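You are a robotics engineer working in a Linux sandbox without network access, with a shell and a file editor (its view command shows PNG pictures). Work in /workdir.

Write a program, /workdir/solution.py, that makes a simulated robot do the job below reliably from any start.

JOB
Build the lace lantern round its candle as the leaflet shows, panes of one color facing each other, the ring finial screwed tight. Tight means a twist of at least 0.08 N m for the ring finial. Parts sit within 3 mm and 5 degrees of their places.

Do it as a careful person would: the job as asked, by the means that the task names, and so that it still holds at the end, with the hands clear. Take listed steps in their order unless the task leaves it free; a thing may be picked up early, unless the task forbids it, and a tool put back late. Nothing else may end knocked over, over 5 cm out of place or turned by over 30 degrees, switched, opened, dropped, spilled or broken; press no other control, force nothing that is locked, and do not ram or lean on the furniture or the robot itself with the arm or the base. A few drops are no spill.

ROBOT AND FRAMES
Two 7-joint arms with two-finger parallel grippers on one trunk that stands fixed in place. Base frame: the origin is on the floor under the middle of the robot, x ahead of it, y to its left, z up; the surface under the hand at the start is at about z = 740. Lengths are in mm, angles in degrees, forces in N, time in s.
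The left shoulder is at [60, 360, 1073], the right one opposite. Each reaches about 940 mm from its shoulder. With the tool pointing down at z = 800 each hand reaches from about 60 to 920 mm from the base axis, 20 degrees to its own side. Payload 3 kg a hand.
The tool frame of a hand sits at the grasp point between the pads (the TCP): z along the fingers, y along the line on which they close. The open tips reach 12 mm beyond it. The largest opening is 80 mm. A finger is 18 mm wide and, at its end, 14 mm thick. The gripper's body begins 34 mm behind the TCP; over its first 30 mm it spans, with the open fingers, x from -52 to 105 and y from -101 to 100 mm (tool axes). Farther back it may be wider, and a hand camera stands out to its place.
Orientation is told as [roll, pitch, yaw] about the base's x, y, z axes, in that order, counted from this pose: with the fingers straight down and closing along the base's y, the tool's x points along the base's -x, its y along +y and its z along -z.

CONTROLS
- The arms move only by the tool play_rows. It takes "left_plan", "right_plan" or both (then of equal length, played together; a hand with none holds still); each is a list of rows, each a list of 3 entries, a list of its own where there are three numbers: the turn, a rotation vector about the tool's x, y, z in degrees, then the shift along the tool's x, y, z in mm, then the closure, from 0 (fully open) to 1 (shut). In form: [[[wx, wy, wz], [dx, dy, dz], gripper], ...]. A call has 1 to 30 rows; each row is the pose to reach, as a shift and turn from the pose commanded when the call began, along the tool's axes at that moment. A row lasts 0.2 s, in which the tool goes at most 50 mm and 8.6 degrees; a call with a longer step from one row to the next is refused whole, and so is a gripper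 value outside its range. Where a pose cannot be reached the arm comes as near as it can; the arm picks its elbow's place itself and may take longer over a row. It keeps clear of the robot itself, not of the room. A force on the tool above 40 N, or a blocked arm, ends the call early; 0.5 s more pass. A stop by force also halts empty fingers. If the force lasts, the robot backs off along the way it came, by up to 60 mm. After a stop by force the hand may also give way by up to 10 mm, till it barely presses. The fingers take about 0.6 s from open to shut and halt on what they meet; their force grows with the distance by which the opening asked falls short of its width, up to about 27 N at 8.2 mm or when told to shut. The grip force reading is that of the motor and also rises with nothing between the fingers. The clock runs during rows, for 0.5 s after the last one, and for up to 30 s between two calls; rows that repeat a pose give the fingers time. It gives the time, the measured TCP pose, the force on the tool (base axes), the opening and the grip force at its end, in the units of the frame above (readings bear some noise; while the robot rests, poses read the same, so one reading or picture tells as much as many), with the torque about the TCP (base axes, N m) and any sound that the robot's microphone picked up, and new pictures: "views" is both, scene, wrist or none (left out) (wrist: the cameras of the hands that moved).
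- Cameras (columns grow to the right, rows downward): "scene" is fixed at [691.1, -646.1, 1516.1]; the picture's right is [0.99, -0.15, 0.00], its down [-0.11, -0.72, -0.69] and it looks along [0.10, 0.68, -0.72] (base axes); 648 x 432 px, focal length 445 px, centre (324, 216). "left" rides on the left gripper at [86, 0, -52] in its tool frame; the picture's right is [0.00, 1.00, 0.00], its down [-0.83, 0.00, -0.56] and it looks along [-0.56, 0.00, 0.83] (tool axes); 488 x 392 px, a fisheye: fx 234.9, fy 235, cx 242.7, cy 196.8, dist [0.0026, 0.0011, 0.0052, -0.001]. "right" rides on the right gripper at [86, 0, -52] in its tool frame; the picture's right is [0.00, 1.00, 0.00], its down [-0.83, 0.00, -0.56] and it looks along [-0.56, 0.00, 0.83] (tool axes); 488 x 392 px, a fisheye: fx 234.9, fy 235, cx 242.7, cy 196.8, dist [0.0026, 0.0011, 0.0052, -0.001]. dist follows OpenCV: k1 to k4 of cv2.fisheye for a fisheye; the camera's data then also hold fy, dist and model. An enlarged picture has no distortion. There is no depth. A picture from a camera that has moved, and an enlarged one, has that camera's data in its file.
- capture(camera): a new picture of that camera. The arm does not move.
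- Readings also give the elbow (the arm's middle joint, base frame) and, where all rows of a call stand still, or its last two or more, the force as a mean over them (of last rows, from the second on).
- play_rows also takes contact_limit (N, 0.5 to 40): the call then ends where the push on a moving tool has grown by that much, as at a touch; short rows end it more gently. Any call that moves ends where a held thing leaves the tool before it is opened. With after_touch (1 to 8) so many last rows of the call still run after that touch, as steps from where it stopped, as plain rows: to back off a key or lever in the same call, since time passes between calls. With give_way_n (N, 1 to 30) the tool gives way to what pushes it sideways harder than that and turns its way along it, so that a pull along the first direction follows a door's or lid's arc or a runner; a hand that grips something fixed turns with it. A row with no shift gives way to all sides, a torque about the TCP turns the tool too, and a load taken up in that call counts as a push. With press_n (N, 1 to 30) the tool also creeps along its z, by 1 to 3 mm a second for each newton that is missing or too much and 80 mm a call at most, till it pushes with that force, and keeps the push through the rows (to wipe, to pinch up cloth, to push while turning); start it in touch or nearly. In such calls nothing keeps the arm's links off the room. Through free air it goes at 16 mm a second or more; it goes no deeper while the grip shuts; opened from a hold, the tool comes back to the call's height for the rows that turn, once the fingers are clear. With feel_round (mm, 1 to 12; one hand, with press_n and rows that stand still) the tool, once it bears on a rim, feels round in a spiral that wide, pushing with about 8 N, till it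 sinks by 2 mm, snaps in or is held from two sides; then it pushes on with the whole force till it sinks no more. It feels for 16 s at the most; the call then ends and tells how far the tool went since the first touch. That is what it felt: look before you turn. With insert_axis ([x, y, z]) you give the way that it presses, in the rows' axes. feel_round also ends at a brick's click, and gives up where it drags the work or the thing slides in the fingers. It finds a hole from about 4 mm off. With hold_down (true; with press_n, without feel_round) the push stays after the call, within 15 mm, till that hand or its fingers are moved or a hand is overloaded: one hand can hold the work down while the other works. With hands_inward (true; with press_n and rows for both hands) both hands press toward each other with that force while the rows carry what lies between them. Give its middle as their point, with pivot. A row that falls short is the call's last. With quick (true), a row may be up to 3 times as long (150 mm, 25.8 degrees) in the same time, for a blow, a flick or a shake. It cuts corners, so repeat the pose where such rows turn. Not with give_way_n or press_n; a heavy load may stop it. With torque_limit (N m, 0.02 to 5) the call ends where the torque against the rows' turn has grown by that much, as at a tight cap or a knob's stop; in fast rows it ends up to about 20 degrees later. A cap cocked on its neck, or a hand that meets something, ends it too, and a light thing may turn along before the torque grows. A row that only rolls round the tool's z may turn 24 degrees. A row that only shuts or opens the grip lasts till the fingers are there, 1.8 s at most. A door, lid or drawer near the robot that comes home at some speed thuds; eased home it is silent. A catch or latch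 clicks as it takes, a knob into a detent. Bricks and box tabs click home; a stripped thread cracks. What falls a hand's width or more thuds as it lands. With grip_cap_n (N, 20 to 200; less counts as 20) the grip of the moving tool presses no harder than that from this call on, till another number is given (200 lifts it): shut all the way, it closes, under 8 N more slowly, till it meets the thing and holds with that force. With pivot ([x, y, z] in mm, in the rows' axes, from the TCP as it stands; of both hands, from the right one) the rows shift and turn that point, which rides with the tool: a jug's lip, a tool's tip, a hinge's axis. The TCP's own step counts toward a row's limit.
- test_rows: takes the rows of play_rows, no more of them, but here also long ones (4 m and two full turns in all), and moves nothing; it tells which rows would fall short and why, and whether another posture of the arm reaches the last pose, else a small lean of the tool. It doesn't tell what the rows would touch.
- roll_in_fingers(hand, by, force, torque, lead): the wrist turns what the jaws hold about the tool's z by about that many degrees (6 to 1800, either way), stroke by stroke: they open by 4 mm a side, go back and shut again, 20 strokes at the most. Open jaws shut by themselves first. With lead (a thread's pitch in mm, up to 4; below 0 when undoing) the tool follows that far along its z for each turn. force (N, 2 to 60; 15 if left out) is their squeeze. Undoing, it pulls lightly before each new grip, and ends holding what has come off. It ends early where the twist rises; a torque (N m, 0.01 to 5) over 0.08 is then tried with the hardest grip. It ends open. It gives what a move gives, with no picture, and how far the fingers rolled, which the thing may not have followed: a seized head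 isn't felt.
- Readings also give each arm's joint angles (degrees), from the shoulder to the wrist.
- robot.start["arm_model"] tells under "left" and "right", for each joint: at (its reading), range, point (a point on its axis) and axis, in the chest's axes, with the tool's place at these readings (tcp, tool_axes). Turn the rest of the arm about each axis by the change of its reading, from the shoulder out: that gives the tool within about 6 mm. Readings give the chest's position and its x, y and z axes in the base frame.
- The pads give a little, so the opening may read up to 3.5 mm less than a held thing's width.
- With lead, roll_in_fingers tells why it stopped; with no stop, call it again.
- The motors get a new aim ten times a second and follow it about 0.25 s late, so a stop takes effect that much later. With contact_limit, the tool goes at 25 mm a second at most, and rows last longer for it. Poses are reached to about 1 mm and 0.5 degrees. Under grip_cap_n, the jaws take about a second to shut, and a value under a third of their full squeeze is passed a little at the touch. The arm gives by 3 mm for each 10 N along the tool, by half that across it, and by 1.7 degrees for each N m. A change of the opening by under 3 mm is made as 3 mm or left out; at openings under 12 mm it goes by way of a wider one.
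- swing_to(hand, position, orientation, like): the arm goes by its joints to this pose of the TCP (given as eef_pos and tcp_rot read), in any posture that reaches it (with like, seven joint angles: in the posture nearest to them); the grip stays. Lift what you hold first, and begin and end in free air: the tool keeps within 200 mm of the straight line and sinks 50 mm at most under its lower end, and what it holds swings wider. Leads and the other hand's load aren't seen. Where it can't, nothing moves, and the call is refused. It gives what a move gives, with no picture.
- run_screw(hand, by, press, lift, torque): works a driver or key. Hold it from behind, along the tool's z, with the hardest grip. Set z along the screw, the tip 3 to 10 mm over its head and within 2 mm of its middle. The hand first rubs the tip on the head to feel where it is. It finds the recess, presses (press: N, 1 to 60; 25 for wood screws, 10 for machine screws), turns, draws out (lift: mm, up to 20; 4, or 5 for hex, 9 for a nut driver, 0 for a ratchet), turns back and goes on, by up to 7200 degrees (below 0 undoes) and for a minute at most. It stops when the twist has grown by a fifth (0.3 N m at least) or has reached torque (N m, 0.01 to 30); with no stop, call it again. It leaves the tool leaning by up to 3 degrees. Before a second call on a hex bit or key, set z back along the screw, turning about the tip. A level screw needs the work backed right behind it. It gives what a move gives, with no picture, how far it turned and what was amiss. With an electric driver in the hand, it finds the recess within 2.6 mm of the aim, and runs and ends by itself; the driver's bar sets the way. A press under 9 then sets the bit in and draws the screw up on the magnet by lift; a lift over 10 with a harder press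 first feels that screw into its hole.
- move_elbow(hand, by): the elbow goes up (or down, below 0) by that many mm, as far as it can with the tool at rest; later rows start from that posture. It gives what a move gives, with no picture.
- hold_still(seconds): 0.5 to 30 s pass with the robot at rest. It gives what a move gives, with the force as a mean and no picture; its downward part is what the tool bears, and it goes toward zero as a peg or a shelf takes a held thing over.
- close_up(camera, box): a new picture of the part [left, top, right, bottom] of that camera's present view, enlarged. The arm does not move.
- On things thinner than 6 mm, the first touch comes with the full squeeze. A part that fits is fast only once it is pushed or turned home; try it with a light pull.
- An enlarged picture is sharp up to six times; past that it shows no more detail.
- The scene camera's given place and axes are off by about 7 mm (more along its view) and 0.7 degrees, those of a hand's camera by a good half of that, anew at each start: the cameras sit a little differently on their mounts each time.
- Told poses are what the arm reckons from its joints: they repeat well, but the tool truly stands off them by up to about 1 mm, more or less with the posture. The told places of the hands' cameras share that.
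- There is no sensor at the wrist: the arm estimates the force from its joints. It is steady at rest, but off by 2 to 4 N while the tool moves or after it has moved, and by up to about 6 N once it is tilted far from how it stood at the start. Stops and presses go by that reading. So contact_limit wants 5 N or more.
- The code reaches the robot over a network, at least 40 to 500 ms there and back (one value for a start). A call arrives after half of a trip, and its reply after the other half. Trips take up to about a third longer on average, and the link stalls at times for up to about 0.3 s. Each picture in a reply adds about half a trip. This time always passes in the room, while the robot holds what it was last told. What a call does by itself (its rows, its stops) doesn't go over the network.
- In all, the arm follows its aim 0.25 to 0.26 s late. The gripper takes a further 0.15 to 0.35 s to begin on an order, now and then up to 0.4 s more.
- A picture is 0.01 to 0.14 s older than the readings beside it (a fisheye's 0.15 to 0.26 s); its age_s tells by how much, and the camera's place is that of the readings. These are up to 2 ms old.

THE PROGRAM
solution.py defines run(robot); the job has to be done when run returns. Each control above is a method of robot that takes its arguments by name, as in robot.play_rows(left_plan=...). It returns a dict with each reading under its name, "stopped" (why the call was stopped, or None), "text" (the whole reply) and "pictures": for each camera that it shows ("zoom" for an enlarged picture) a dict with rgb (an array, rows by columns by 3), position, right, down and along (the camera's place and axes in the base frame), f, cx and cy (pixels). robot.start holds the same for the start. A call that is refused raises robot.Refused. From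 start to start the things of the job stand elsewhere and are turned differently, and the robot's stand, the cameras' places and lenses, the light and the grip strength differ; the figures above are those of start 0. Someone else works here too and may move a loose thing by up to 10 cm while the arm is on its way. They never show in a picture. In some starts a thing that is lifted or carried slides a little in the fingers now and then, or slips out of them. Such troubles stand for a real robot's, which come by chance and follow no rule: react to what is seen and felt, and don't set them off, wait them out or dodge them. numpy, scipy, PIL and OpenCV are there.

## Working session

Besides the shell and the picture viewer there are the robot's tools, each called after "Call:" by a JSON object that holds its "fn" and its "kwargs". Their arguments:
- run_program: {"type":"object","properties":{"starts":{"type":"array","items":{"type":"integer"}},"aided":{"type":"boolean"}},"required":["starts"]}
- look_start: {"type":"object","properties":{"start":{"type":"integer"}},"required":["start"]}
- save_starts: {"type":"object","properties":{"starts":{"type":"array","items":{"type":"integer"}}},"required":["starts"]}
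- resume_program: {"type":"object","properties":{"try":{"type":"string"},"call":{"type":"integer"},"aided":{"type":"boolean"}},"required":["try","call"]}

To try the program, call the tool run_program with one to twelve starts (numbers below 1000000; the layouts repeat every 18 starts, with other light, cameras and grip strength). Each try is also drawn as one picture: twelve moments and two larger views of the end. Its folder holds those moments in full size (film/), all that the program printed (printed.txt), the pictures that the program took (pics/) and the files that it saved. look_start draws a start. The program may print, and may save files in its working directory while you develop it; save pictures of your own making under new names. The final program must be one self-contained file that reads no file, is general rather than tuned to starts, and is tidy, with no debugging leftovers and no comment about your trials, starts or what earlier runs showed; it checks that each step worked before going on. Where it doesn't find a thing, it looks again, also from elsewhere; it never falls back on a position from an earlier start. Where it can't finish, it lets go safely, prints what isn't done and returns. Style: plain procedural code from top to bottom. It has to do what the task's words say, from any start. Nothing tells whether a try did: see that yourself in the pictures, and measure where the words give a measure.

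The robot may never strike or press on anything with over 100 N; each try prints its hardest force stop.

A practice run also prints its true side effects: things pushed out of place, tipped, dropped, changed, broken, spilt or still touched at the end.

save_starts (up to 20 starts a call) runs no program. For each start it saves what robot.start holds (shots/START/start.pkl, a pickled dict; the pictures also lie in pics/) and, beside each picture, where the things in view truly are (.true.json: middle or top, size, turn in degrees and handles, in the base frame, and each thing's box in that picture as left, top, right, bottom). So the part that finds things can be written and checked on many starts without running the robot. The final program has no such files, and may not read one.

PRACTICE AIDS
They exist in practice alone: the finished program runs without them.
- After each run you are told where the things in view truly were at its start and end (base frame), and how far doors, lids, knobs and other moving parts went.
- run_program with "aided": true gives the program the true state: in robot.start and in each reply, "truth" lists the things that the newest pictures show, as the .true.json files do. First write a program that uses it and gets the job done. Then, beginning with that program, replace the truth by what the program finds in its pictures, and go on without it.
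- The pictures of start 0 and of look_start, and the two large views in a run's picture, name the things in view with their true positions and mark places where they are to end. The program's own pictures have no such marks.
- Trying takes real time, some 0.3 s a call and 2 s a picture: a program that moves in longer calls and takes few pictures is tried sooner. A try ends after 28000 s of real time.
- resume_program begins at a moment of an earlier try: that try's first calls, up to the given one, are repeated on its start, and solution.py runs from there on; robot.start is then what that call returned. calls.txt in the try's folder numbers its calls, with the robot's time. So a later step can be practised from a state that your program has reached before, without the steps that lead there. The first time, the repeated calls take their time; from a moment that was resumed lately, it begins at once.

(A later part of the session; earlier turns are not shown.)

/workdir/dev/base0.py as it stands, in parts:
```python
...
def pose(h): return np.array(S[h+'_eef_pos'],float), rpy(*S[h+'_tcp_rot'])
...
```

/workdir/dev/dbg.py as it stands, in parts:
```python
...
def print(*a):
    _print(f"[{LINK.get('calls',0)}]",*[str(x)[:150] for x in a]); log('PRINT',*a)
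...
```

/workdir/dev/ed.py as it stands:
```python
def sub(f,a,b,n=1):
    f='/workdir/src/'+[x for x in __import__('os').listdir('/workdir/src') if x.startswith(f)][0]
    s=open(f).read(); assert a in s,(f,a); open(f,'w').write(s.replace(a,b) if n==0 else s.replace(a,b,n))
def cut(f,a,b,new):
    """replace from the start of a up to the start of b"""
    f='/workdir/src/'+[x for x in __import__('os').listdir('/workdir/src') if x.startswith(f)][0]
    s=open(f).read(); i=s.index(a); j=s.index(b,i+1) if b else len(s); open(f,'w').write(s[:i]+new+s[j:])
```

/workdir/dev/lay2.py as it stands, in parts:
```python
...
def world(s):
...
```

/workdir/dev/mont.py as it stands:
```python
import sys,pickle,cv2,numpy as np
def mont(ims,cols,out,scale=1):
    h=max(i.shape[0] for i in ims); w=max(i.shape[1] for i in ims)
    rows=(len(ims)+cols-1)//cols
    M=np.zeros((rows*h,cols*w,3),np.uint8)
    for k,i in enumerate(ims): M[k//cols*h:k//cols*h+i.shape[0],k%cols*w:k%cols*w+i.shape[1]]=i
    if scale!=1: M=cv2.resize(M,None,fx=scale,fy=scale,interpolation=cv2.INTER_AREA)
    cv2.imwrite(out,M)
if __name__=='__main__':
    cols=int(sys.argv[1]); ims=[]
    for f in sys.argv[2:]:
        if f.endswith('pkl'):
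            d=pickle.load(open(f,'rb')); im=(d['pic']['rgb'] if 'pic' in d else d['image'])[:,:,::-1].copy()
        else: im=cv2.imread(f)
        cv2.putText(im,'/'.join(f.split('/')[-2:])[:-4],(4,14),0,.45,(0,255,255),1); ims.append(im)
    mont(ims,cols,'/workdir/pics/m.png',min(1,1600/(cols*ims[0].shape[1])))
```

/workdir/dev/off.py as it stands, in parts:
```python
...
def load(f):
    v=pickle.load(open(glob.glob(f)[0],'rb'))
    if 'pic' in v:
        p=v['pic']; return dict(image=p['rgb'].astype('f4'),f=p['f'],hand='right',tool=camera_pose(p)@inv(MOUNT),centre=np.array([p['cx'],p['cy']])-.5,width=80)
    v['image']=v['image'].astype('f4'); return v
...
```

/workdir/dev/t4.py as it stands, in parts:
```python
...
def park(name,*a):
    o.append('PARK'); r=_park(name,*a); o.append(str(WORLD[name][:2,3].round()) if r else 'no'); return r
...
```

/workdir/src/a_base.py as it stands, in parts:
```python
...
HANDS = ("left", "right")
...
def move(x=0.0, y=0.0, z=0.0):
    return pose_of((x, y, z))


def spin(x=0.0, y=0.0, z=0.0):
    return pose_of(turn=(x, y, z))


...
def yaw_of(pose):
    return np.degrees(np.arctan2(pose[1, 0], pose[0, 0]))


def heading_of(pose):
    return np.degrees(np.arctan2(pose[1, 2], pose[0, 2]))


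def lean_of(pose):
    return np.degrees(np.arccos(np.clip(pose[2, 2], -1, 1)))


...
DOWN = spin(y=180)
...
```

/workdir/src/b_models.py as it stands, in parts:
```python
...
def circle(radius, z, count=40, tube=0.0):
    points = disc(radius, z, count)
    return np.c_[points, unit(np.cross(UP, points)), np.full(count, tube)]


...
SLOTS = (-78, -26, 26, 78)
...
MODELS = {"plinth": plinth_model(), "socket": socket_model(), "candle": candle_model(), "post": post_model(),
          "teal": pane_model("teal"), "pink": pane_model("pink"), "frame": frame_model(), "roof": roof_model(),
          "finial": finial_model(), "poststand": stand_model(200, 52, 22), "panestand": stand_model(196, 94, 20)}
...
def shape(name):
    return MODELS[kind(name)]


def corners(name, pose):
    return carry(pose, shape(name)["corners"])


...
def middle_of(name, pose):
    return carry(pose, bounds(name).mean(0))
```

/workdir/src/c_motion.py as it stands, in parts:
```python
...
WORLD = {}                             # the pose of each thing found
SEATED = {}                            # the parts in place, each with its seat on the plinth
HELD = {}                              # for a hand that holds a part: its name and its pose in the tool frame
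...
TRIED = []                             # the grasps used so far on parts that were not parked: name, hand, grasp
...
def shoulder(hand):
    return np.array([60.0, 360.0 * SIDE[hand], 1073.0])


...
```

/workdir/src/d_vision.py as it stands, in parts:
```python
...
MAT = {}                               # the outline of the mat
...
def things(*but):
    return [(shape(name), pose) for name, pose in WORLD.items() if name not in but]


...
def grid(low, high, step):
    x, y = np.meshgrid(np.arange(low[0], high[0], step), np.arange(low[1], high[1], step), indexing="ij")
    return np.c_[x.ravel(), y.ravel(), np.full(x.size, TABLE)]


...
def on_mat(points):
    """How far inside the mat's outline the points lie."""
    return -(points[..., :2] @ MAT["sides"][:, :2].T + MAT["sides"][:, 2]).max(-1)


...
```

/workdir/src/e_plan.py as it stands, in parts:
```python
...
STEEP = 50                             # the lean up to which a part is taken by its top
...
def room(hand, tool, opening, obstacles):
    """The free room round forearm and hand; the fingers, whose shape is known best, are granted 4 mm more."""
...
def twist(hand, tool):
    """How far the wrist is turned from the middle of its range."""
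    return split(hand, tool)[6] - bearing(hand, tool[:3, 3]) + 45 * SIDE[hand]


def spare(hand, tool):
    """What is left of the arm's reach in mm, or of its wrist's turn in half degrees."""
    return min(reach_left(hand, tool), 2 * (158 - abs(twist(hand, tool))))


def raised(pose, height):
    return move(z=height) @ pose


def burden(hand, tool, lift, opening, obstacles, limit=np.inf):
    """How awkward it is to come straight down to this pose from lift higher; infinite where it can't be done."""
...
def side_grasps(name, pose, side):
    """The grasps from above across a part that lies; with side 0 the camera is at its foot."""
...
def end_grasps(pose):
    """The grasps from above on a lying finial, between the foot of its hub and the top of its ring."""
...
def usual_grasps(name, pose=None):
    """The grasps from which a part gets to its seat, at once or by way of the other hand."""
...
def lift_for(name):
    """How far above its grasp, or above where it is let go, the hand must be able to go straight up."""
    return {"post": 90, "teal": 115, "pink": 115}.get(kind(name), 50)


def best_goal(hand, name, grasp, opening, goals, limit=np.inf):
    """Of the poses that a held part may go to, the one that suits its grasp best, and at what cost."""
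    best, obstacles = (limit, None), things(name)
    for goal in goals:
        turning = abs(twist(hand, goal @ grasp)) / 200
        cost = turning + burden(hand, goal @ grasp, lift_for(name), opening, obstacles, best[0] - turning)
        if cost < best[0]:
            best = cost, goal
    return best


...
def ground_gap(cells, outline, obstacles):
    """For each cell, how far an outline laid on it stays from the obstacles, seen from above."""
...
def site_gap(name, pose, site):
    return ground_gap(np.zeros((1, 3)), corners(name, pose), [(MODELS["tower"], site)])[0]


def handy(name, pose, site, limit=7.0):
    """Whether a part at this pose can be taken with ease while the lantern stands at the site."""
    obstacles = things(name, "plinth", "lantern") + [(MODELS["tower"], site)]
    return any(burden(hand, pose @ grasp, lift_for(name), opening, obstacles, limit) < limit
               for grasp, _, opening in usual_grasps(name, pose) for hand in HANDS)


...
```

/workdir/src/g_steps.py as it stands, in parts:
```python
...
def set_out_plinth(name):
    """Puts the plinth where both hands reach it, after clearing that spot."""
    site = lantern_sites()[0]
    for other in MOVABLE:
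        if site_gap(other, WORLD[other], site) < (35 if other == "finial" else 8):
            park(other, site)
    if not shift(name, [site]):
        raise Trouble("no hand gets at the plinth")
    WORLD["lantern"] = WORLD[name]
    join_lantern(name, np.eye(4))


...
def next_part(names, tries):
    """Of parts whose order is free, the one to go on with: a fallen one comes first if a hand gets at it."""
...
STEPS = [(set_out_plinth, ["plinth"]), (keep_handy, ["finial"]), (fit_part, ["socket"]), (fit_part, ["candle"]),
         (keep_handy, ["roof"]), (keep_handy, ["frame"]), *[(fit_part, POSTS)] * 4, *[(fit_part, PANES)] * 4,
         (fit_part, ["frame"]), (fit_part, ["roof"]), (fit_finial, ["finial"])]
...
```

```bash
cd /workdir; cat dev/lay2.py; cat > /tmp/x.py <<'E'
from off import *
exec(open('/workdir/dev/lay2.py').read())
for s in (1,13,17,6):
    world(s); name='finial'; pose=WORLD[name]; ob=things(name)
    print('==',s,pose[:3,3],round(heading_of(pose)),{n:(p[:2,3]-pose[:2,3]).round() for n,p in WORLD.items() if norm(p[:2,3]-pose[:2,3])<150})
    for tag,G in (('s0',side_grasps(name,pose,0)),('s180',side_grasps(name,pose,180)),('end',end_grasps(pose))):
        for h in HANDS:
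            print(tag,h,[(round(min(spare(h,pose@g),spare(h,raised(pose@g,50)))),round(room(h,pose@g,o,ob),1),round(room(h,pose@g,z,ob),1)) for g,z,o in G if spare(h,pose@g)>-25])
    print(len(usual_grasps(name)))
E
dev/py /tmp/x.py | sed 's/np.float64//g'
```

```text
# survey views, eyes and truth for all 18 layouts
import os
from lay import truth as _truth
_E=pickle.load(open('/workdir/dev/eyes.pkl','rb'))
def survey_of(s):
    if s<12:
        V=[load(f'/workdir/runs/007_start{s+18}/v*survey_{h}*') for h in HANDS]
        for v in V: EYE[v['hand']]=_E[s+18,v['hand']]
        T=_truth(s)
    else:
        V=[load(f'/workdir/runs/018_start{s+18}/v*wide_{h}*') for h in HANDS]
        for v in V: EYE[v['hand']]=v['eye']
        T=_truth(s)
        for f in glob.glob(f'/workdir/runs/018_start{s+18}/v*.pkl'):
            for t in pickle.load(open(f,'rb'))['truth'] or []:
                if not any(t['name']==u['name'] and t['centre']==u['centre'] for u in T): T.append(t)
    for v in V: learn_tint(v)
    WORLD.clear(); find_mat(V)
    return V,T
def world(s):
    V,T=survey_of(s); g=lambda n:[t for t in T if n in t['name']][0]
    for k,n in (('plinth','plinth'),('frame','crown'),('roof','roof'),('socket','socket'),('candle','votive'),('poststand','post stand')): WORLD[k]=tpose(g(n))
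    P=sorted([t['centre'] for t in T if 'lace pane' in t['name']])
    try: WORLD['panestand']=tpose(g('pane stand'))
    except IndexError: WORLD['panestand']=move(*np.mean(P,0)[:2],740)@spin(z=np.degrees(np.arctan2(P[-1][1]-P[0][1],P[-1][0]-P[0][0])))
    for i,x in enumerate(SLOTS):
        WORLD[f'post {i}']=WORLD['poststand']@move(x,0,6); WORLD[f"{('teal','pink')[i%2]} {i//2}"]=WORLD['panestand']@move(x,0,5)@spin(y=-3)
    f=g('finial'); WORLD['finial']=move(*f['centre'])@spin(z=f['yaw'])@spin(x=104)@move(z=-21.5)
    find_leaflet(V)
    return V,T
== 1 [817.75 134.05 752.2 ] -106 {'candle': array([82., 61.]), 'post 3': array([-113.,   -3.]), 'finial': array([0., 0.])}
s0 left [(7, (-15.3), (-15.3)), (6, (-13.9), (-13.9)), (5, (-17.4), (-17.4)), (2, (-10.9), (-10.9)), (0, (-16.3), (-16.3)), (-6, (-17.4), (-17.4)), (-9, (-19.4), (-19.4))]
s0 right []
s180 left [(7, (-15.3), (-15.3)), (5, (-17.4), (-17.4)), (6, (-13.9), (-13.9)), (0, (-16.3), (-16.3)), (2, (-10.9), (-10.9)), (-9, (-19.4), (-19.4)), (-6, (-10.5), (-10.5))]
s180 right []
end left [(7, (-5.5), (-5.5)), (41, (-5.3), (-5.3)), (71, (-10.8), (-10.8)), (7, (-21.9), (-21.9)), (41, (-7.1), (-7.1)), (50, (-7.1), (-7.1))]
end right []
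5
== 13 [810.46 -37.62 752.2 ] 10 {'plinth': array([-68., 129.]), 'socket': array([ 76., -68.]), 'finial': array([0., 0.])}
s0 left [(-23, (11.6), (11.6)), (0, (-0.6), (-0.6)), (16, (-17.4), (-17.4))]
s0 right [(-21, (16.5), (16.5)), (15, (11.6), (11.6)), (42, (-0.6), (-0.6)), (60, (-17.4), (-17.4))]
s180 left [(-23, (18.0), (20.2)), (0, (12.2), (12.2)), (16, (2.8), (2.8))]
s180 right [(-21, (16.5), (16.5)), (15, (18.0), (20.2)), (42, (12.2), (12.2)), (60, (2.8), (2.8))]
end left []
end right []
5
== 17 [616.14 -21.64 752.2 ] -1 {'plinth': array([139.,  48.]), 'roof': array([  76., -119.]), 'candle': array([-18.,  67.]), 'finial': array([0., 0.])}
s0 left [(120, (-1.5), (-1.5)), (149, (-5.0), (-5.0)), (85, (3.5), (3.5)), (159, (-5.9), (-5.9)), (46, (4.8), (4.8)), (159, (-17.4), (-17.4)), (5, (-4.5), (-4.5))]
s0 right [(143, (-1.5), (-1.5)), (162, (-5.0), (-5.0)), (107, (3.5), (3.5)), (162, (-5.9), (-5.9)), (68, (4.8), (4.8)), (162, (-17.4), (-17.4)), (27, (-4.5), (-4.5))]
s180 left [(113, (-1.5), (-1.5)), (85, (3.5), (3.5)), (113, (-5.0), (-5.0)), (46, (-9.2), (-9.2)), (113, (-5.9), (-5.9)), (5, (-17.4), (-17.4)), (113, (-9.2), (-9.2))]
s180 right [(110, (-1.5), (-1.5)), (107, (3.5), (3.5)), (110, (-5.0), (-5.0)), (68, (-9.2), (-9.2)), (110, (-5.9), (-5.9)), (27, (-17.4), (-17.4)), (110, (-9.2), (-9.2))]
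end left [(-19, (2.5), (2.5)), (-19, (1.9), (1.9)), (-19, (-8.0), (-8.0)), (-19, (-7.3), (-7.3)), (-19, (-16.1), (-16.1)), (105, (2.5), (2.5)), (122, (-5.6), (-5.6)), (83, (15.4), (15.4)), (137, (-5.6), (-5.6)), (55, (13.4), (13.4))]
end right [(127, (2.5), (2.5)), (144, (1.9), (1.9)), (107, (-8.0), (-8.0)), (159, (-7.3), (-7.3)), (79, (-16.1), (-16.1)), (-17, (2.5), (2.5)), (-16, (-5.6), (-5.6)), (-17, (15.4), (15.4)), (-17, (-5.6), (-5.6)), (-17, (13.4), (13.4))]
5
== 6 [811.69 118.95 752.2 ] 148 {'candle': array([-32., 138.]), 'post 3': array([-78.,  71.]), 'finial': array([0., 0.])}
s0 left [(11, (12.2), (12.2)), (17, (0.2), (0.2)), (17, (-2.9), (-2.9)), (17, (-3.8), (-3.8))]
s0 right []
s180 left [(11, (-4.0), (-4.0)), (46, (-7.6), (-7.6)), (73, (-10.8), (-10.8)), (90, (-17.4), (-17.4))]
s180 right []
end left [(28, (-5.7), (-5.7)), (17, (-3.1), (-3.1)), (36, (-5.2), (-5.2)), (2, (-5.6), (-5.6)), (41, (-4.6), (-4.6)), (28, (-5.7), (-5.7)), (36, (-5.2), (-5.2)), (17, (-3.1), (-3.1)), (41, (-4.6), (-4.6)), (2, (-5.6), (-5.6))]
end right [(-23, (-4.6), (-4.6)), (-23, (-4.6), (-4.6))]
5
```

```bash
cd /workdir; cat > /tmp/e.py <<'E'
from ed import *
sub('e','''        turning = abs(twist(hand, goal @ grasp)) / 200
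        cost = turning + burden(hand, goal @ grasp, lift_for(name), opening, obstacles, best[0] - turning)
''','''        tool = raised(goal @ grasp, 2 * (lean_of(goal) > STEEP))
        turning = abs(twist(hand, tool)) / 200
        cost = turning + burden(hand, tool, lift_for(name), opening, obstacles, best[0] - turning)
''')
sub('g','''        if site_gap(other, WORLD[other], site) < (35 if other == "finial" else 8):
            park(other, site)
''','''        if site_gap(other, WORLD[other], site) < 8 or other == "finial" and not handy(other, WORLD[other], site):
            park(other, site)
''')
E
dev/py /tmp/e.py; dev/py t4.py 1 13 17 6; cat > /tmp/x.py <<'E'
import sys; sys.argv=['t4','1']
exec(open('/workdir/dev/t4.py').read())
name='finial'; pose=WORLD[name]; ob=things(name); print(WORLD.keys(), MODELS['leaflet']['corners'].min(0),MODELS['leaflet']['corners'][MODELS['leaflet']['corners'][:,2]<745])
for tag,G in (('s0',side_grasps(name,pose,0)),('s180',side_grasps(name,pose,180)),('end',end_grasps(pose))):
    for h in ['left']:
        for g,z,o in G:
            if spare(h,pose@g)>-25: print(tag,round(lean_of(pose@g@DOWN)),round(min(spare(h,pose@g),spare(h,raised(pose@g,50)))),{n:round(float(min(room(h,raised(pose@g,k),o,[(shape(n),p)]) for k in (0,50))),1) for n,p in WORLD.items() if n!=name})
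E
dev/py /tmp/x.py
```

```text
1 [ 648. -100.] -72 PARK no pl:r0/64 PARK no so:r10/34 ca:l30/18 fr:l0/83 ro:r0/46 PARK fi:l12/41 [819. 145.] fi:l12/43 OK 26.6
13 [664.  44.] 180 PARK fi:r12/9 [ 797. -101.] pl:l0/70 PARK no PARK no PARK ro:l0/59 [760. 200.] PARK no PARK fi:r0/17 [613. -98.] PARK so:r21/19 [780. -80.] so:r0/28 ca:l0/121 fr:l0/101 ro:l0/85 fi:r0/181 OK 68.5
17 [696.   4.] -96 PARK fi:l12/66 [741. 180.] pl:l0/59 so:r30/40 ca:l0/74 PARK ro:r0/22 [ 700. -140.] fr:l0/107 ro:r0/71 fi:l0/90 OK 10.5
6 [648. -28.] 18 PARK no pl:r0/36 PARK no so:r10/27 ca:l0/74 fr:l0/75 ro:r0/128 fi:l0/11 OK 21.1
1 [ 648. -100.] -72 PARK no pl:r0/64 PARK no so:r10/34 ca:l30/18 fr:l0/83 ro:r0/46 PARK fi:l12/41 [819. 145.] fi:l12/43 OK 27.4Traceback (most recent call last):
  File "/tmp/x.py", line 3, in <module>
    name='finial'; pose=WORLD[name]; ob=things(name); print(WORLD.keys(), MODELS['leaflet']['corners'].min(0),MODELS['leaflet']['corners'][MODELS['leaflet']['corners'][:,2]<745])
                        ~~~~~^^^^^^
KeyError: 'finial'
```

```bash
cd /workdir; cat > /tmp/x.py <<'E'
from off import *
exec(open('/workdir/dev/lay2.py').read())
L=[]
for s in range(18):
    world(s); L.append((dict(WORLD),dict(MAT),MODELS.get('leaflet')))
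pickle.dump(L,open('/workdir/dev/layouts.pkl','wb'))
ims=[]
N=['plinth','frame','roof','socket','candle','finial','poststand','panestand']
col=dict(zip(N,[(0,0,255),(0,128,255),(200,200,0),(0,200,200),(0,255,255),(0,255,0),(255,255,255),(255,0,255)]))
for W,M,leaf in L:
    im=np.zeros((290,520,3),'u1'); P=lambda p:np.c_[(600-p[:,1])*.43,(1130-p[:,0])*.43].astype('i4')
    c=grid((400,-800),(1200,800),6); c=c[-(c[:,:2]@M['sides'][:,:2].T+M['sides'][:,2]).max(1)>0]
    cv2.polylines(im,[cv2.convexHull(P(c))],1,(120,60,30))
    for n in N: cv2.polylines(im,[cv2.convexHull(P(corners(n,W[n])))],1,col[n])
    cv2.polylines(im,[cv2.convexHull(P(leaf['corners'][leaf['corners'][:,2]<745]))],1,(128,128,128))
    g=min((ground_gap(np.zeros((1,3)),corners(a,W[a]),[(shape(b),W[b])])[0].round(),a,b) for a in N for b in N if a<b)
    print(len(ims),g,round(yaw_of(W['poststand'])),round(yaw_of(W['panestand'])),round(heading_of(W['finial'])))
    cv2.putText(im,str(len(ims)),(4,14),0,.5,(0,255,255)); ims.append(im)
mont(ims,3,'/tmp/a.png')
E
dev/py /tmp/x.py | sed 's/np.float64//'
```

```text
0 ((21.0), 'panestand', 'roof') 1 -14 157
1 ((8.0), 'frame', 'poststand') -21 13 -106
2 ((48.0), 'panestand', 'roof') 6 5 156
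3 ((-0.0), 'frame', 'poststand') 25 36 -112
4 ((21.0), 'plinth', 'roof') 5 8 -26
5 ((18.0), 'plinth', 'roof') 6 -21 177
6 ((0.0), 'frame', 'poststand') -12 -14 148
7 ((29.0), 'plinth', 'roof') -24 11 -138
8 ((32.0), 'plinth', 'roof') 19 11 -115
9 ((5.0), 'frame', 'poststand') 50 11 68
10 ((24.0), 'frame', 'plinth') 28 -4 174
11 ((22.0), 'frame', 'poststand') -8 -3 -95
12 ((21.0), 'panestand', 'roof') 14 7 37
13 ((26.0), 'frame', 'plinth') 13 -2 10
14 ((16.0), 'plinth', 'roof') 7 11 7
15 ((22.0), 'frame', 'plinth') -17 47 -96
16 ((6.0), 'frame', 'poststand') 17 11 36
17 ((34.0), 'plinth', 'roof') 11 12 -1
```

View /tmp/a.png

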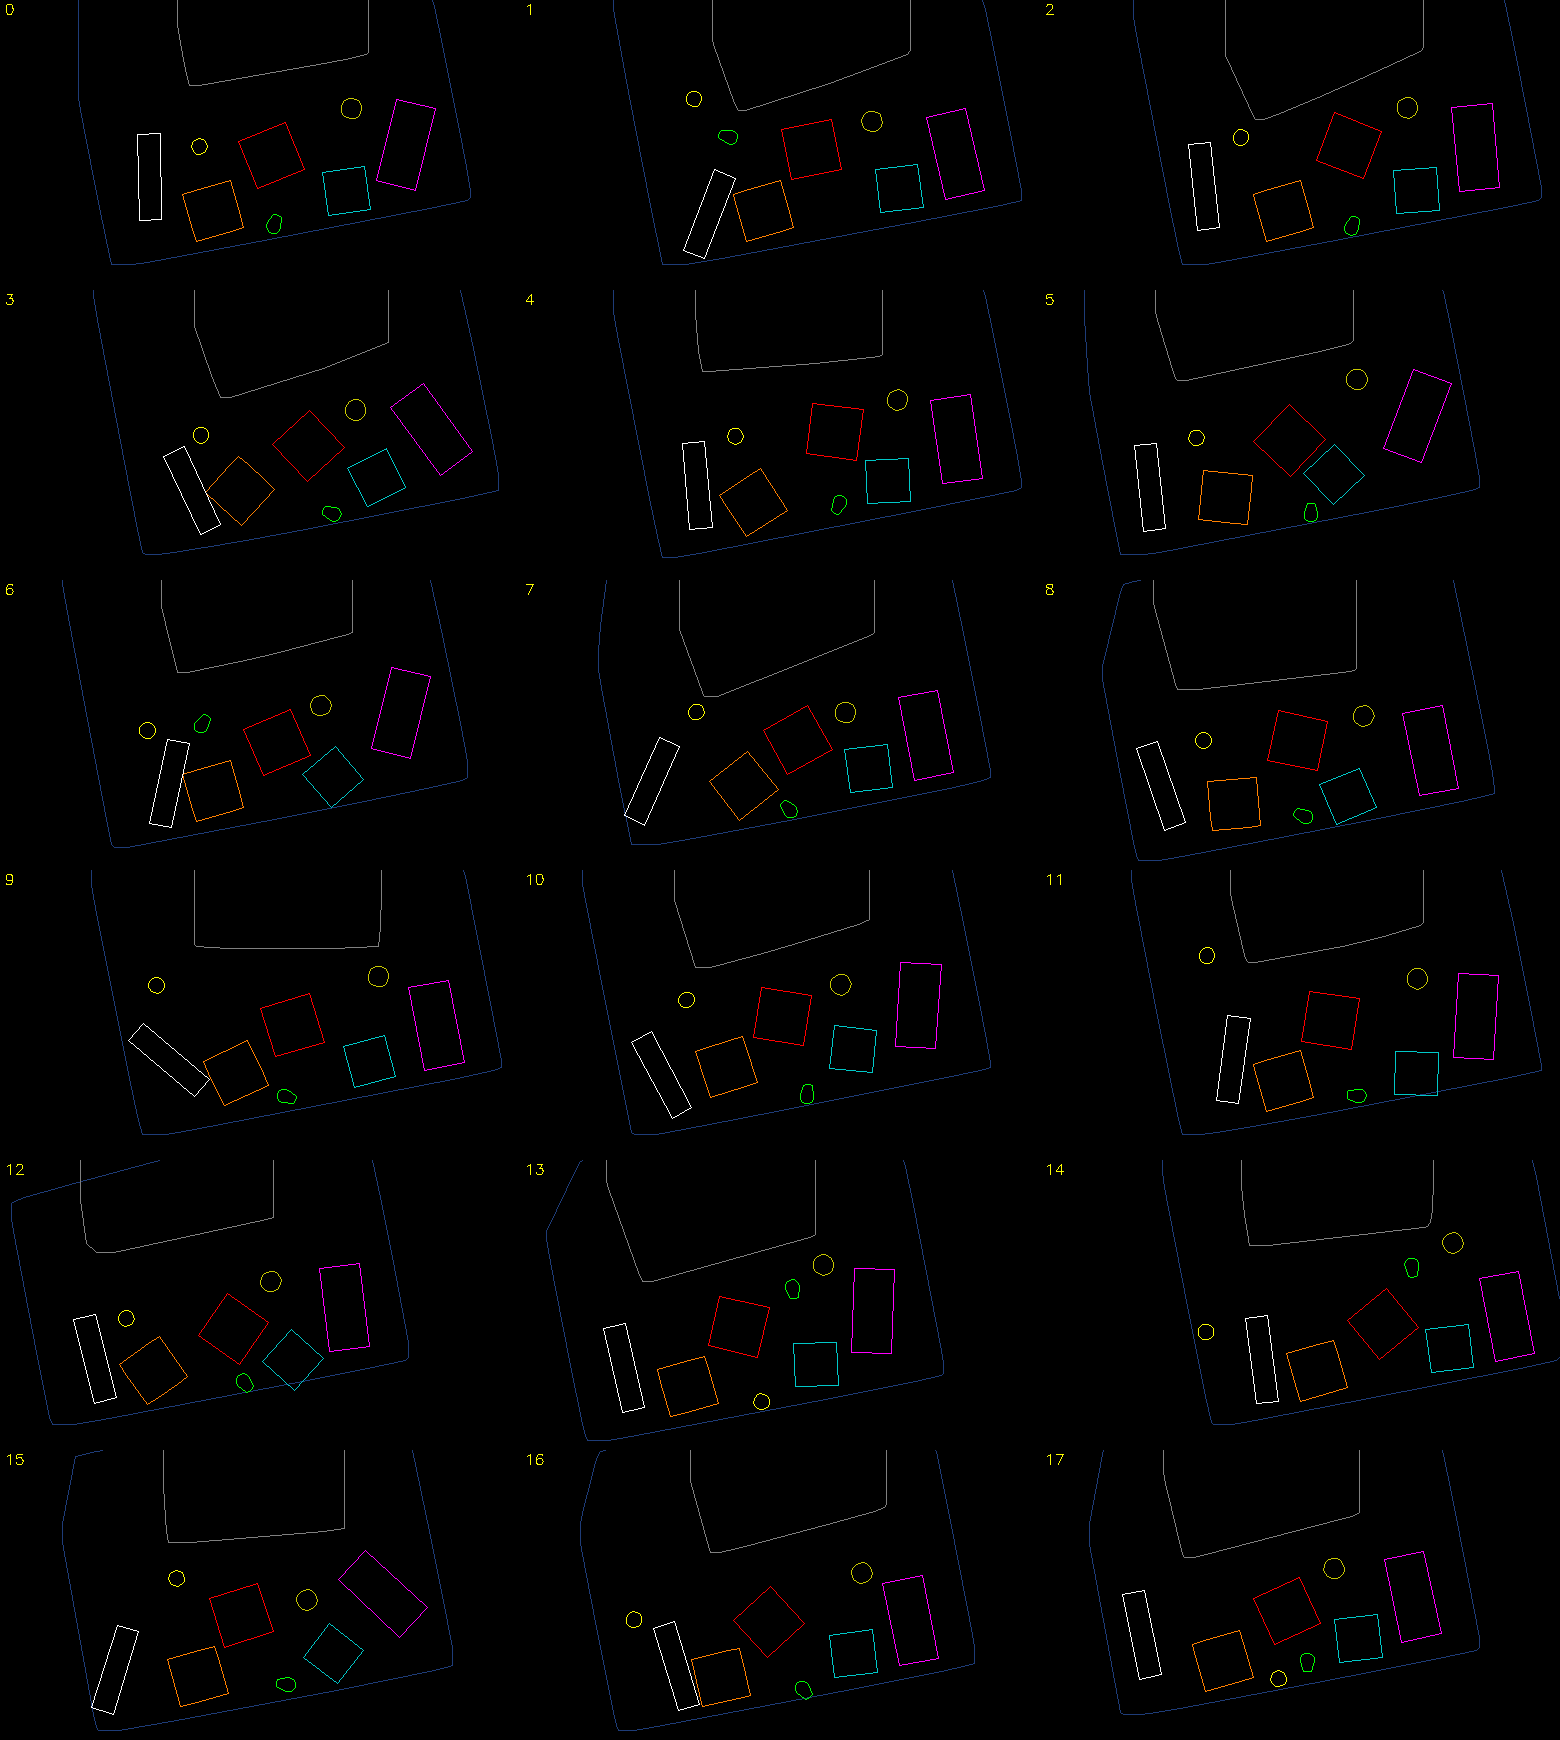

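```bash
cd /workdir; cat > dev/synth.py <<'E'
_L=pickle.load(open('/workdir/dev/layouts.pkl','rb'))
def _corner(M):
    c=grid((400,-800),(1200,800),3); c=c[-(c[:,:2]@M['sides'][:,:2].T+M['sides'][:,2]).max(1)>0]
    return c[np.argmin(c[:,0]*.8+c[:,1]*1.2)]*[1,1,0]
_C=[_corner(M) for W,M,l in _L]
def world(s):
    WORLD.clear(); SEATED.clear()
    if s<18:
        W,M,leaf=_L[s]; WORLD.update(W); MAT.update(M); MODELS['leaflet']=leaf; return
    r=np.random.default_rng(s); b=r.integers(18); MAT.update(_L[b][1])
    k=r.integers(18); MODELS['leaflet']=_L[k][2]; WORLD['leaflet']=move(*_C[b]-_C[k])
    for n in ['poststand','panestand','plinth','frame','roof','socket','candle','finial']:
        for t in range(300):
            k=r.integers(18); p=move(*(_C[b]-_C[k]+np.r_[r.normal(0,6,2),0]))@_L[k][0][n]
            if 'stand' not in n: c=move(*middle_of(n,p)); p=c@spin(z=r.uniform(0,360))@inv(c)@p
            if on_mat(corners(n,p)).min()>-5 and ground_gap(np.zeros((1,3)),corners(n,p),things())[0]>(35 if n in('socket','candle','finial') else 12): break
        else: return world(s+100000)
        WORLD[n]=p
    for i,x in enumerate(SLOTS):
        WORLD[f'post {i}']=WORLD['poststand']@move(x,0,6); WORLD[f"{('teal','pink')[i%2]} {i//2}"]=WORLD['panestand']@move(x,0,5)@spin(y=r.choice([-3,3]))
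E
sed -i "s#exec(open('/workdir/dev/lay2.py').read())#exec(open('/workdir/dev/synth.py').read())#" dev/t4.py
export OMP_NUM_THREADS=1 OPENBLAS_NUM_THREADS=1; (timeout 560 dev/py t4.py $(seq 100 129) > /tmp/o1 2>&1 &  timeout 560 dev/py t4.py $(seq 130 159) > /tmp/o2 2>&1; wait); cat /tmp/o1 /tmp/o2 | cut -c1-230
```

```text
100 [664.  36.] 96 PARK fi:r0/33 [533. 242.] pl:l0/94 so:r20/30 ca:l0/114 fr:l0/156 ro:r0/81 fi:l0/62 OK 11.1
101 [664.  28.] 0 PARK fi:l0/46 [794. 199.] pl:l0/53 PARK so:r18/16 [ 800. -120.] so:r0/23 ca:l0/25 fr:l0/154 ro:r0/86 fi:l0/45 OK 20.6
102 [648. -60.] -78 PARK fi:l12/42 [759. 119.] pl:r0/38 so:r20/30 ca:l0/53 fr:l0/55 ro:r0/143 fi:l0/57 OK 14.7
103 [672. -12.] 90 PARK fi:r0/200 [ 612. -158.] PARK fr:l0/121 [740. 240.] pl:r0/61 so:r10/27 ca:l10/27 fr:l0/63 ro:r0/100 fi:r0/205 OK 14.0
104 [656.  60.] -78 PARK fi:l0/34 [810. 217.] pl:l0/74 so:r30/31 ca:l0/45 PARK ro:r0/41 [760. -60.] fr:l0/172 ro:r0/41 fi:l0/32 OK 10.9
105 [680.   4.] 180 PARK fi:l12/29 [763. 170.] pl:r0/52 PARK so:r27/10 [ 780. -120.] so:r0/42 ca:l0/44 fr:l0/71 ro:r0/85 fi:l0/67 OK 13.9
106 [ 648. -108.] -168 PARK fi:r12/38 [742.  52.] pl:r0/70 so:r20/36 ca:l20/12 fr:l0/81 ro:r0/158 fi:l0/47 OK 7.9
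107 [680.   4.] -90 PARK fr:l0/36 [820. 240.] pl:r0/60 so:r30/8 ca:l10/37 fr:l0/36 ro:r0/85 fi:r0/214 OK 2.9
108 [656. -44.] 180 PARK fi:l12/13 [788. 158.] pl:l0/28 so:r30/42 ca:l0/17 PARK ro:r0/13 [ 780. -160.] fr:l0/121 ro:r0/56 fi:l0/42 OK 9.1
109 [680.  12.] 90 PARK fi:r12/210 [ 657. -190.] PARK fr:l0/27 [840. 260.] pl:r0/40 so:r20/37 ca:r0/80 fr:l0/27 ro:r0/81 fi:r0/139 OK 8.9
110 [656. -52.] 108 PARK fi:r0/38 [ 789. -196.] pl:l0/23 so:r20/26 ca:l10/6 fr:l0/56 ro:r0/132 fi:r0/48 OK 7.0
111 [688.  -4.] 48 PARK fi:l0/93 [732. 155.] pl:r0/54 so:r10/22 ca:l0/77 fr:l0/71 ro:r0/82 fi:l0/95 OK 11.3
112 [680. -12.] -90 PARK fi:r0/16 [ 612. -158.] PARK no pl:r0/50 so:r0/26 PARK ca:l35/7 [820. 300.] ca:l0/40 PARK no PARK no NONE frame 25.3
113 [672.  28.] -90 PARK fi:l12/17 [756. 179.] pl:l0/44 PARK so:r29/6 [ 820. -120.] so:r10/23 ca:l0/32 fr:l0/147 ro:r0/79 fi:l0/77 OK 16.0
114 [672. -28.] -90 PARK fi:r0/199 [ 619. -179.] PARK fr:l0/49 [840. 260.] pl:r0/62 so:r10/47 ca:l10/27 fr:l0/49 ro:r0/105 fi:r0/206 OK 13.3
115 [ 648. -100.] 96 PARK fi:r0/67 [ 782. -252.] pl:r0/50 so:r20/40 ca:l0/24 fr:l0/90 ro:r0/133 fi:r0/65 OK 10.8
116 [0. 0.] 0 PARK no no hand gets at the plinth 0.7
117 [ 648. -108.] -168 PARK fi:l0/37 [759.  59.] pl:r0/80 so:r0/38 ca:l30/8 fr:l0/81 ro:r0/163 fi:l0/35 OK 7.5
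118 [696. -36.] 12 PARK fi:r0/6 [ 830. -203.] pl:r0/37 so:r10/30 ca:r0/89 fr:l0/87 ro:r0/90 fi:r0/11 OK 18.1
119 [656. -28.] 0 PARK fi:l0/93 [573. 118.] pl:r0/61 so:r30/10 ca:l0/38 fr:l0/80 ro:r0/121 fi:l0/225 OK 8.6
120 [696.  12.] 180 PARK fi:l0/37 [792. 155.] pl:l0/27 so:r30/32 ca:l0/44 fr:l0/118 ro:r0/67 fi:l0/38 OK 9.8
121 [656.  -4.] 0 PARK fr:l0/130 [720. 240.] pl:r0/66 so:r30/39 PARK ca:l44/12 [860. 280.] ca:l10/31 fr:l0/144 ro:r0/109 fi:r0/224 OK 11.8
122 [656.   4.] -66 PARK fi:r0/124 [ 602. -247.] pl:l0/79 so:r0/24 ca:l0/100 PARK fr:r0/90 [600. 140.] fr:l0/87 ro:r0/105 fi:r0/238 OK 16.1
123 [656. -60.] -162 PARK fi:r24/13 [ 833. -202.] pl:r0/36 PARK so:r27/-33 [ 780. -140.] so:r0/48 ca:l0/43 PARK ro:r0/86 [ 740. -180.] fr:l0/52 ro:r0/99 fi:r0/9 OK 28.0
124 [696.  -4.] 120 PARK fi:l12/13 [804. 249.] pl:r0/44 so:r10/26 ca:r0/74 fr:l0/52 ro:r0/75 fi:l0/44 OK 12.4
125 [672. -28.] 102 pl:r0/62 so:r10/29 ca:r0/38 PARK ro:r0/36 [ 800. -160.] fr:l0/101 ro:r0/36 fi:l0/44 OK 8.0
126 [704. -20.] -84 PARK fi:l12/20 [799. 219.] pl:r0/41 PARK so:r18/29 [ 800. -140.] so:r0/29 ca:l0/55 PARK ro:l10/7 [800. 120.] fr:l0/92 ro:l0/25 fi:l0/47 OK 26.5
127 [ 656. -100.] 90 pl:r0/56 PARK no NONE socket 31.5
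128 [672.  28.] 90 PARK no PARK ro:l0/53 [800. 240.] pl:l0/68 PARK no so:r30/19 PARK no NONE candle 41.7
129 [664. -20.] 180 PARK no PARK fr:l0/48 [840. 240.] pl:r0/69 PARK no so:r20/39 ca:r0/88 fr:l0/48 ro:r0/110 PARK fi:l12/13 [811. 197.] fi:l12/50 OK 23.4
130 [672.  68.] -168 PARK no pl:l0/86 PARK no so:r20/40 ca:l0/48 fr:l0/161 ro:r0/57 fi:l0/96 OK 29.0
131 [688.  -4.] -144 PARK fi:r0/150 [565. -32.] pl:l0/46 so:r30/46 ca:l0/77 fr:l0/63 ro:r0/82 fi:r12/225 OK 17.7
132 [680.  -4.] -90 PARK fi:l0/67 [727. 185.] pl:l0/43 so:r10/35 ca:r0/88 fr:l0/98 ro:r0/60 fi:l0/97 OK 14.3
133 [0. 0.] 0 PARK fi:l0/37 [ 602. -168.] PARK no no hand gets at the plinth 8.5
134 [648. -28.] 180 PARK no pl:r0/65 so:r30/36 ca:l10/36 PARK no PARK no NONE frame 16.0
135 [688.  -4.] 120 PARK fi:l0/85 [563. -50.] pl:l0/65 so:r30/34 ca:l0/56 fr:l0/59 ro:r0/82 fi:r0/201 OK 9.6
136 [704.  -4.] 84 PARK fi:l12/63 [767. 185.] pl:l0/28 so:r30/37 ca:l0/63 fr:l0/105 ro:r0/68 fi:l0/68 OK 10.8
137 [672. -28.] 180 PARK fi:r12/98 [541.  86.] pl:r0/50 so:r10/27 ca:r0/51 PARK ro:r0/14 [ 780. -160.] fr:l0/117 ro:r0/56 fi:l0/200 OK 14.1
138 [ 648. -108.] -174 PARK fi:r0/49 [ 803. -270.] pl:r0/52 so:r30/9 ca:l0/27 fr:l0/85 ro:r0/163 fi:r0/47 OK 7.2
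139 [688. -44.] 96 PARK no pl:r0/33 PARK no PARK so:r24/8 [ 800. -180.] so:r0/39 ca:r0/100 fr:l0/92 ro:r0/100 PARK no NONE finial 35.0
140 [672.  12.] -90 PARK fi:l12/12 [726. 213.] PARK ro:l0/36 [820. 460.] pl:l0/52 so:r30/16 ca:l0/72 fr:l0/139 ro:l0/36 fi:l0/113 OK 7.3
141 [648. -60.] -168 PARK fi:l0/59 [761. 126.] pl:r0/27 so:r30/30 ca:l10/24 fr:l0/55 ro:r0/143 fi:l0/55 OK 7.8
142 [656. -52.] 96 PARK fi:l0/81 [741. 136.] pl:l0/26 so:r30/34 ca:l10/52 fr:l0/86 ro:r0/132 fi:l0/78 OK 9.2
143 [680.  12.] -144 PARK fi:r0/35 [ 794. -154.] pl:l0/35 so:r20/16 ca:l20/6 fr:l0/77 ro:r0/81 fi:r0/37 OK 9.3
144 [696.  -4.] 84 PARK fi:l0/92 [741. 176.] pl:l0/49 so:r30/41 ca:l0/65 PARK ro:r0/25 [ 800. -120.] fr:l0/40 ro:r0/25 fi:l0/89 OK 11.0
145 [672.   4.] -90 PARK fi:l0/11 [808. 178.] PARK fr:l10/41 [860. 260.] pl:r0/48 so:r10/14 ca:r0/91 fr:l0/28 ro:r0/92 fi:l0/28 OK 13.5
146 [640. -28.] 90 PARK fi:l0/92 [729. 136.] pl:r0/55 so:r0/40 ca:l0/58 PARK ro:r0/44 [ 780. -120.] fr:l0/143 ro:r0/44 fi:l0/89 OK 11.3
147 [ 648. -100.] -78 PARK fi:r0/8 [ 787. -266.] pl:r0/99 so:r10/31 ca:l0/43 fr:l0/86 ro:r0/112 fi:r0/63 OK 8.9
148 [ 648. -100.] -168 PARK fi:l0/17 [763.  70.] pl:r0/68 so:r30/11 PARK ca:l24/11 [820. 260.] ca:l0/36 fr:l0/86 ro:r0/160 fi:l0/34 OK 14.0
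149 [656.  36.] 18 PARK fi:l0/46 [791. 183.] pl:l0/40 PARK so:r27/8 [ 800. -140.] so:r0/29 ca:l0/31 PARK fr:l10/59 [840. 380.] fr:l0/58 ro:r0/88 fi:l0/45 OK 14.2
150 [648. -92.] 12 PARK fi:l0/37 [759.  59.] pl:r0/61 so:r20/34 ca:l10/31 fr:l0/92 ro:r0/103 fi:l0/36 OK 8.6
151 [632.  68.] 96 PARK fi:l12/60 [775. 181.] pl:l0/84 so:r10/40 ca:l0/64 fr:l0/169 ro:r0/89 fi:l12/49 OK 12.7
152 [664. -76.] 90 PARK fi:r0/33 [558. 161.] pl:r0/65 so:r20/36 PARK ca:l40/5 [860. 360.] ca:l10/35 fr:l0/95 ro:r0/136 fi:r0/74 OK 13.4
153 [656.  52.] -78 PARK fi:l12/63 [822. 247.] PARK ca:l0/72 [780. 240.] pl:l0/74 PARK no so:r20/32 ca:l0/72 PARK ro:r0/18 [760. -60.] fr:l0/154 ro:r0/41 fi:l12/61 OK 31.0
154 [680.  12.] 90 PARK fi:l0/54 [795. 192.] pl:l0/44 so:r20/37 PARK ca:l26/9 [840. 360.] ca:l10/51 PARK ro:r0/74 [ 700. -140.] fr:l0/132 ro:r0/81 fi:l0/45 OK 16.5
155 [ 648. -108.] 12 PARK fi:r0/85 [555. 101.] pl:r0/56 so:r10/30 ca:l10/18 fr:l0/68 ro:r0/157 fi:r0/118 OK 9.0
156 [680.  12.] 96 PARK fi:l0/73 [749. 137.] pl:l0/60 PARK so:r12/21 [ 780. -120.] so:r0/42 ca:l0/68 PARK ro:r0/44 [ 780. -120.] fr:l0/130 ro:r0/44 fi:l12/65 OK 28.9
157 [696. -36.] -90 PARK fi:l0/14 [770. 137.] pl:r0/45 so:r20/36 ca:r0/37 fr:l0/93 ro:r10/106 fi:l0/51 OK 8.6
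158 [648. -60.] -78 PARK no pl:r0/68 PARK no so:r20/33 ca:l20/17 fr:l0/55 ro:r0/143 PARK fi:l24/51 [803. 171.] fi:l0/30 OK 28.6
159 [680.  -4.] 0 PARK fi:l0/88 [734. 138.] pl:r0/68 so:r20/36 ca:l0/84 fr:l0/124 ro:r0/89 fi:l12/108 OK 10.6
```

```bash
cd /workdir; cat > dev/t8.py <<'E'
import sys; S=list(map(int,sys.argv[1:])); sys.argv=sys.argv[:1]
exec(open('/workdir/dev/t4.py').read())
def plot():
    im=np.zeros((400,700,3),'u1'); P=lambda p:np.c_[(600-p[:,1])*.58,(1130-p[:,0])*.58].astype('i4')
    c=grid((400,-800),(1200,800),6); cv2.polylines(im,[cv2.convexHull(P(c[on_mat(c)>0]))],1,(120,60,30))
    for n,p in WORLD.items():
        c=corners(n,p); c=c[c[:,2]<745] if n=='leaflet' else c
        cv2.polylines(im,[cv2.convexHull(P(c))],1,(0,255,0) if n=='finial' else (200,200,200)); cv2.putText(im,n[:2],tuple(P(c.mean(0)[None])[0]),0,.4,(0,255,255))
    for h in HANDS: cv2.circle(im,tuple(P(shoulder(h)[None])[0]),int(800*.58),(0,0,120))
    return im
ims=[]
for s in S:
    world(s); o.clear(); TRIED.clear(); HELD.clear()
    try:
        for st,n in STEPS: st(next_part(n,0))
    except Trouble as e: o.append(str(e))
    im=plot(); cv2.putText(im,f'{s} {o[-1]}',(4,14),0,.5,(0,255,255)); ims.append(im)
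    pickle.dump((dict(WORLD),dict(SEATED),dict(MAT),MODELS['leaflet'],MODELS.get('lantern')),open(f'/tmp/w{s}.pkl','wb'))
mont(ims,2,'/tmp/a.png')
E
dev/py t8.py 112 134 116 133 127 128 139
```

```text
(no output)
```

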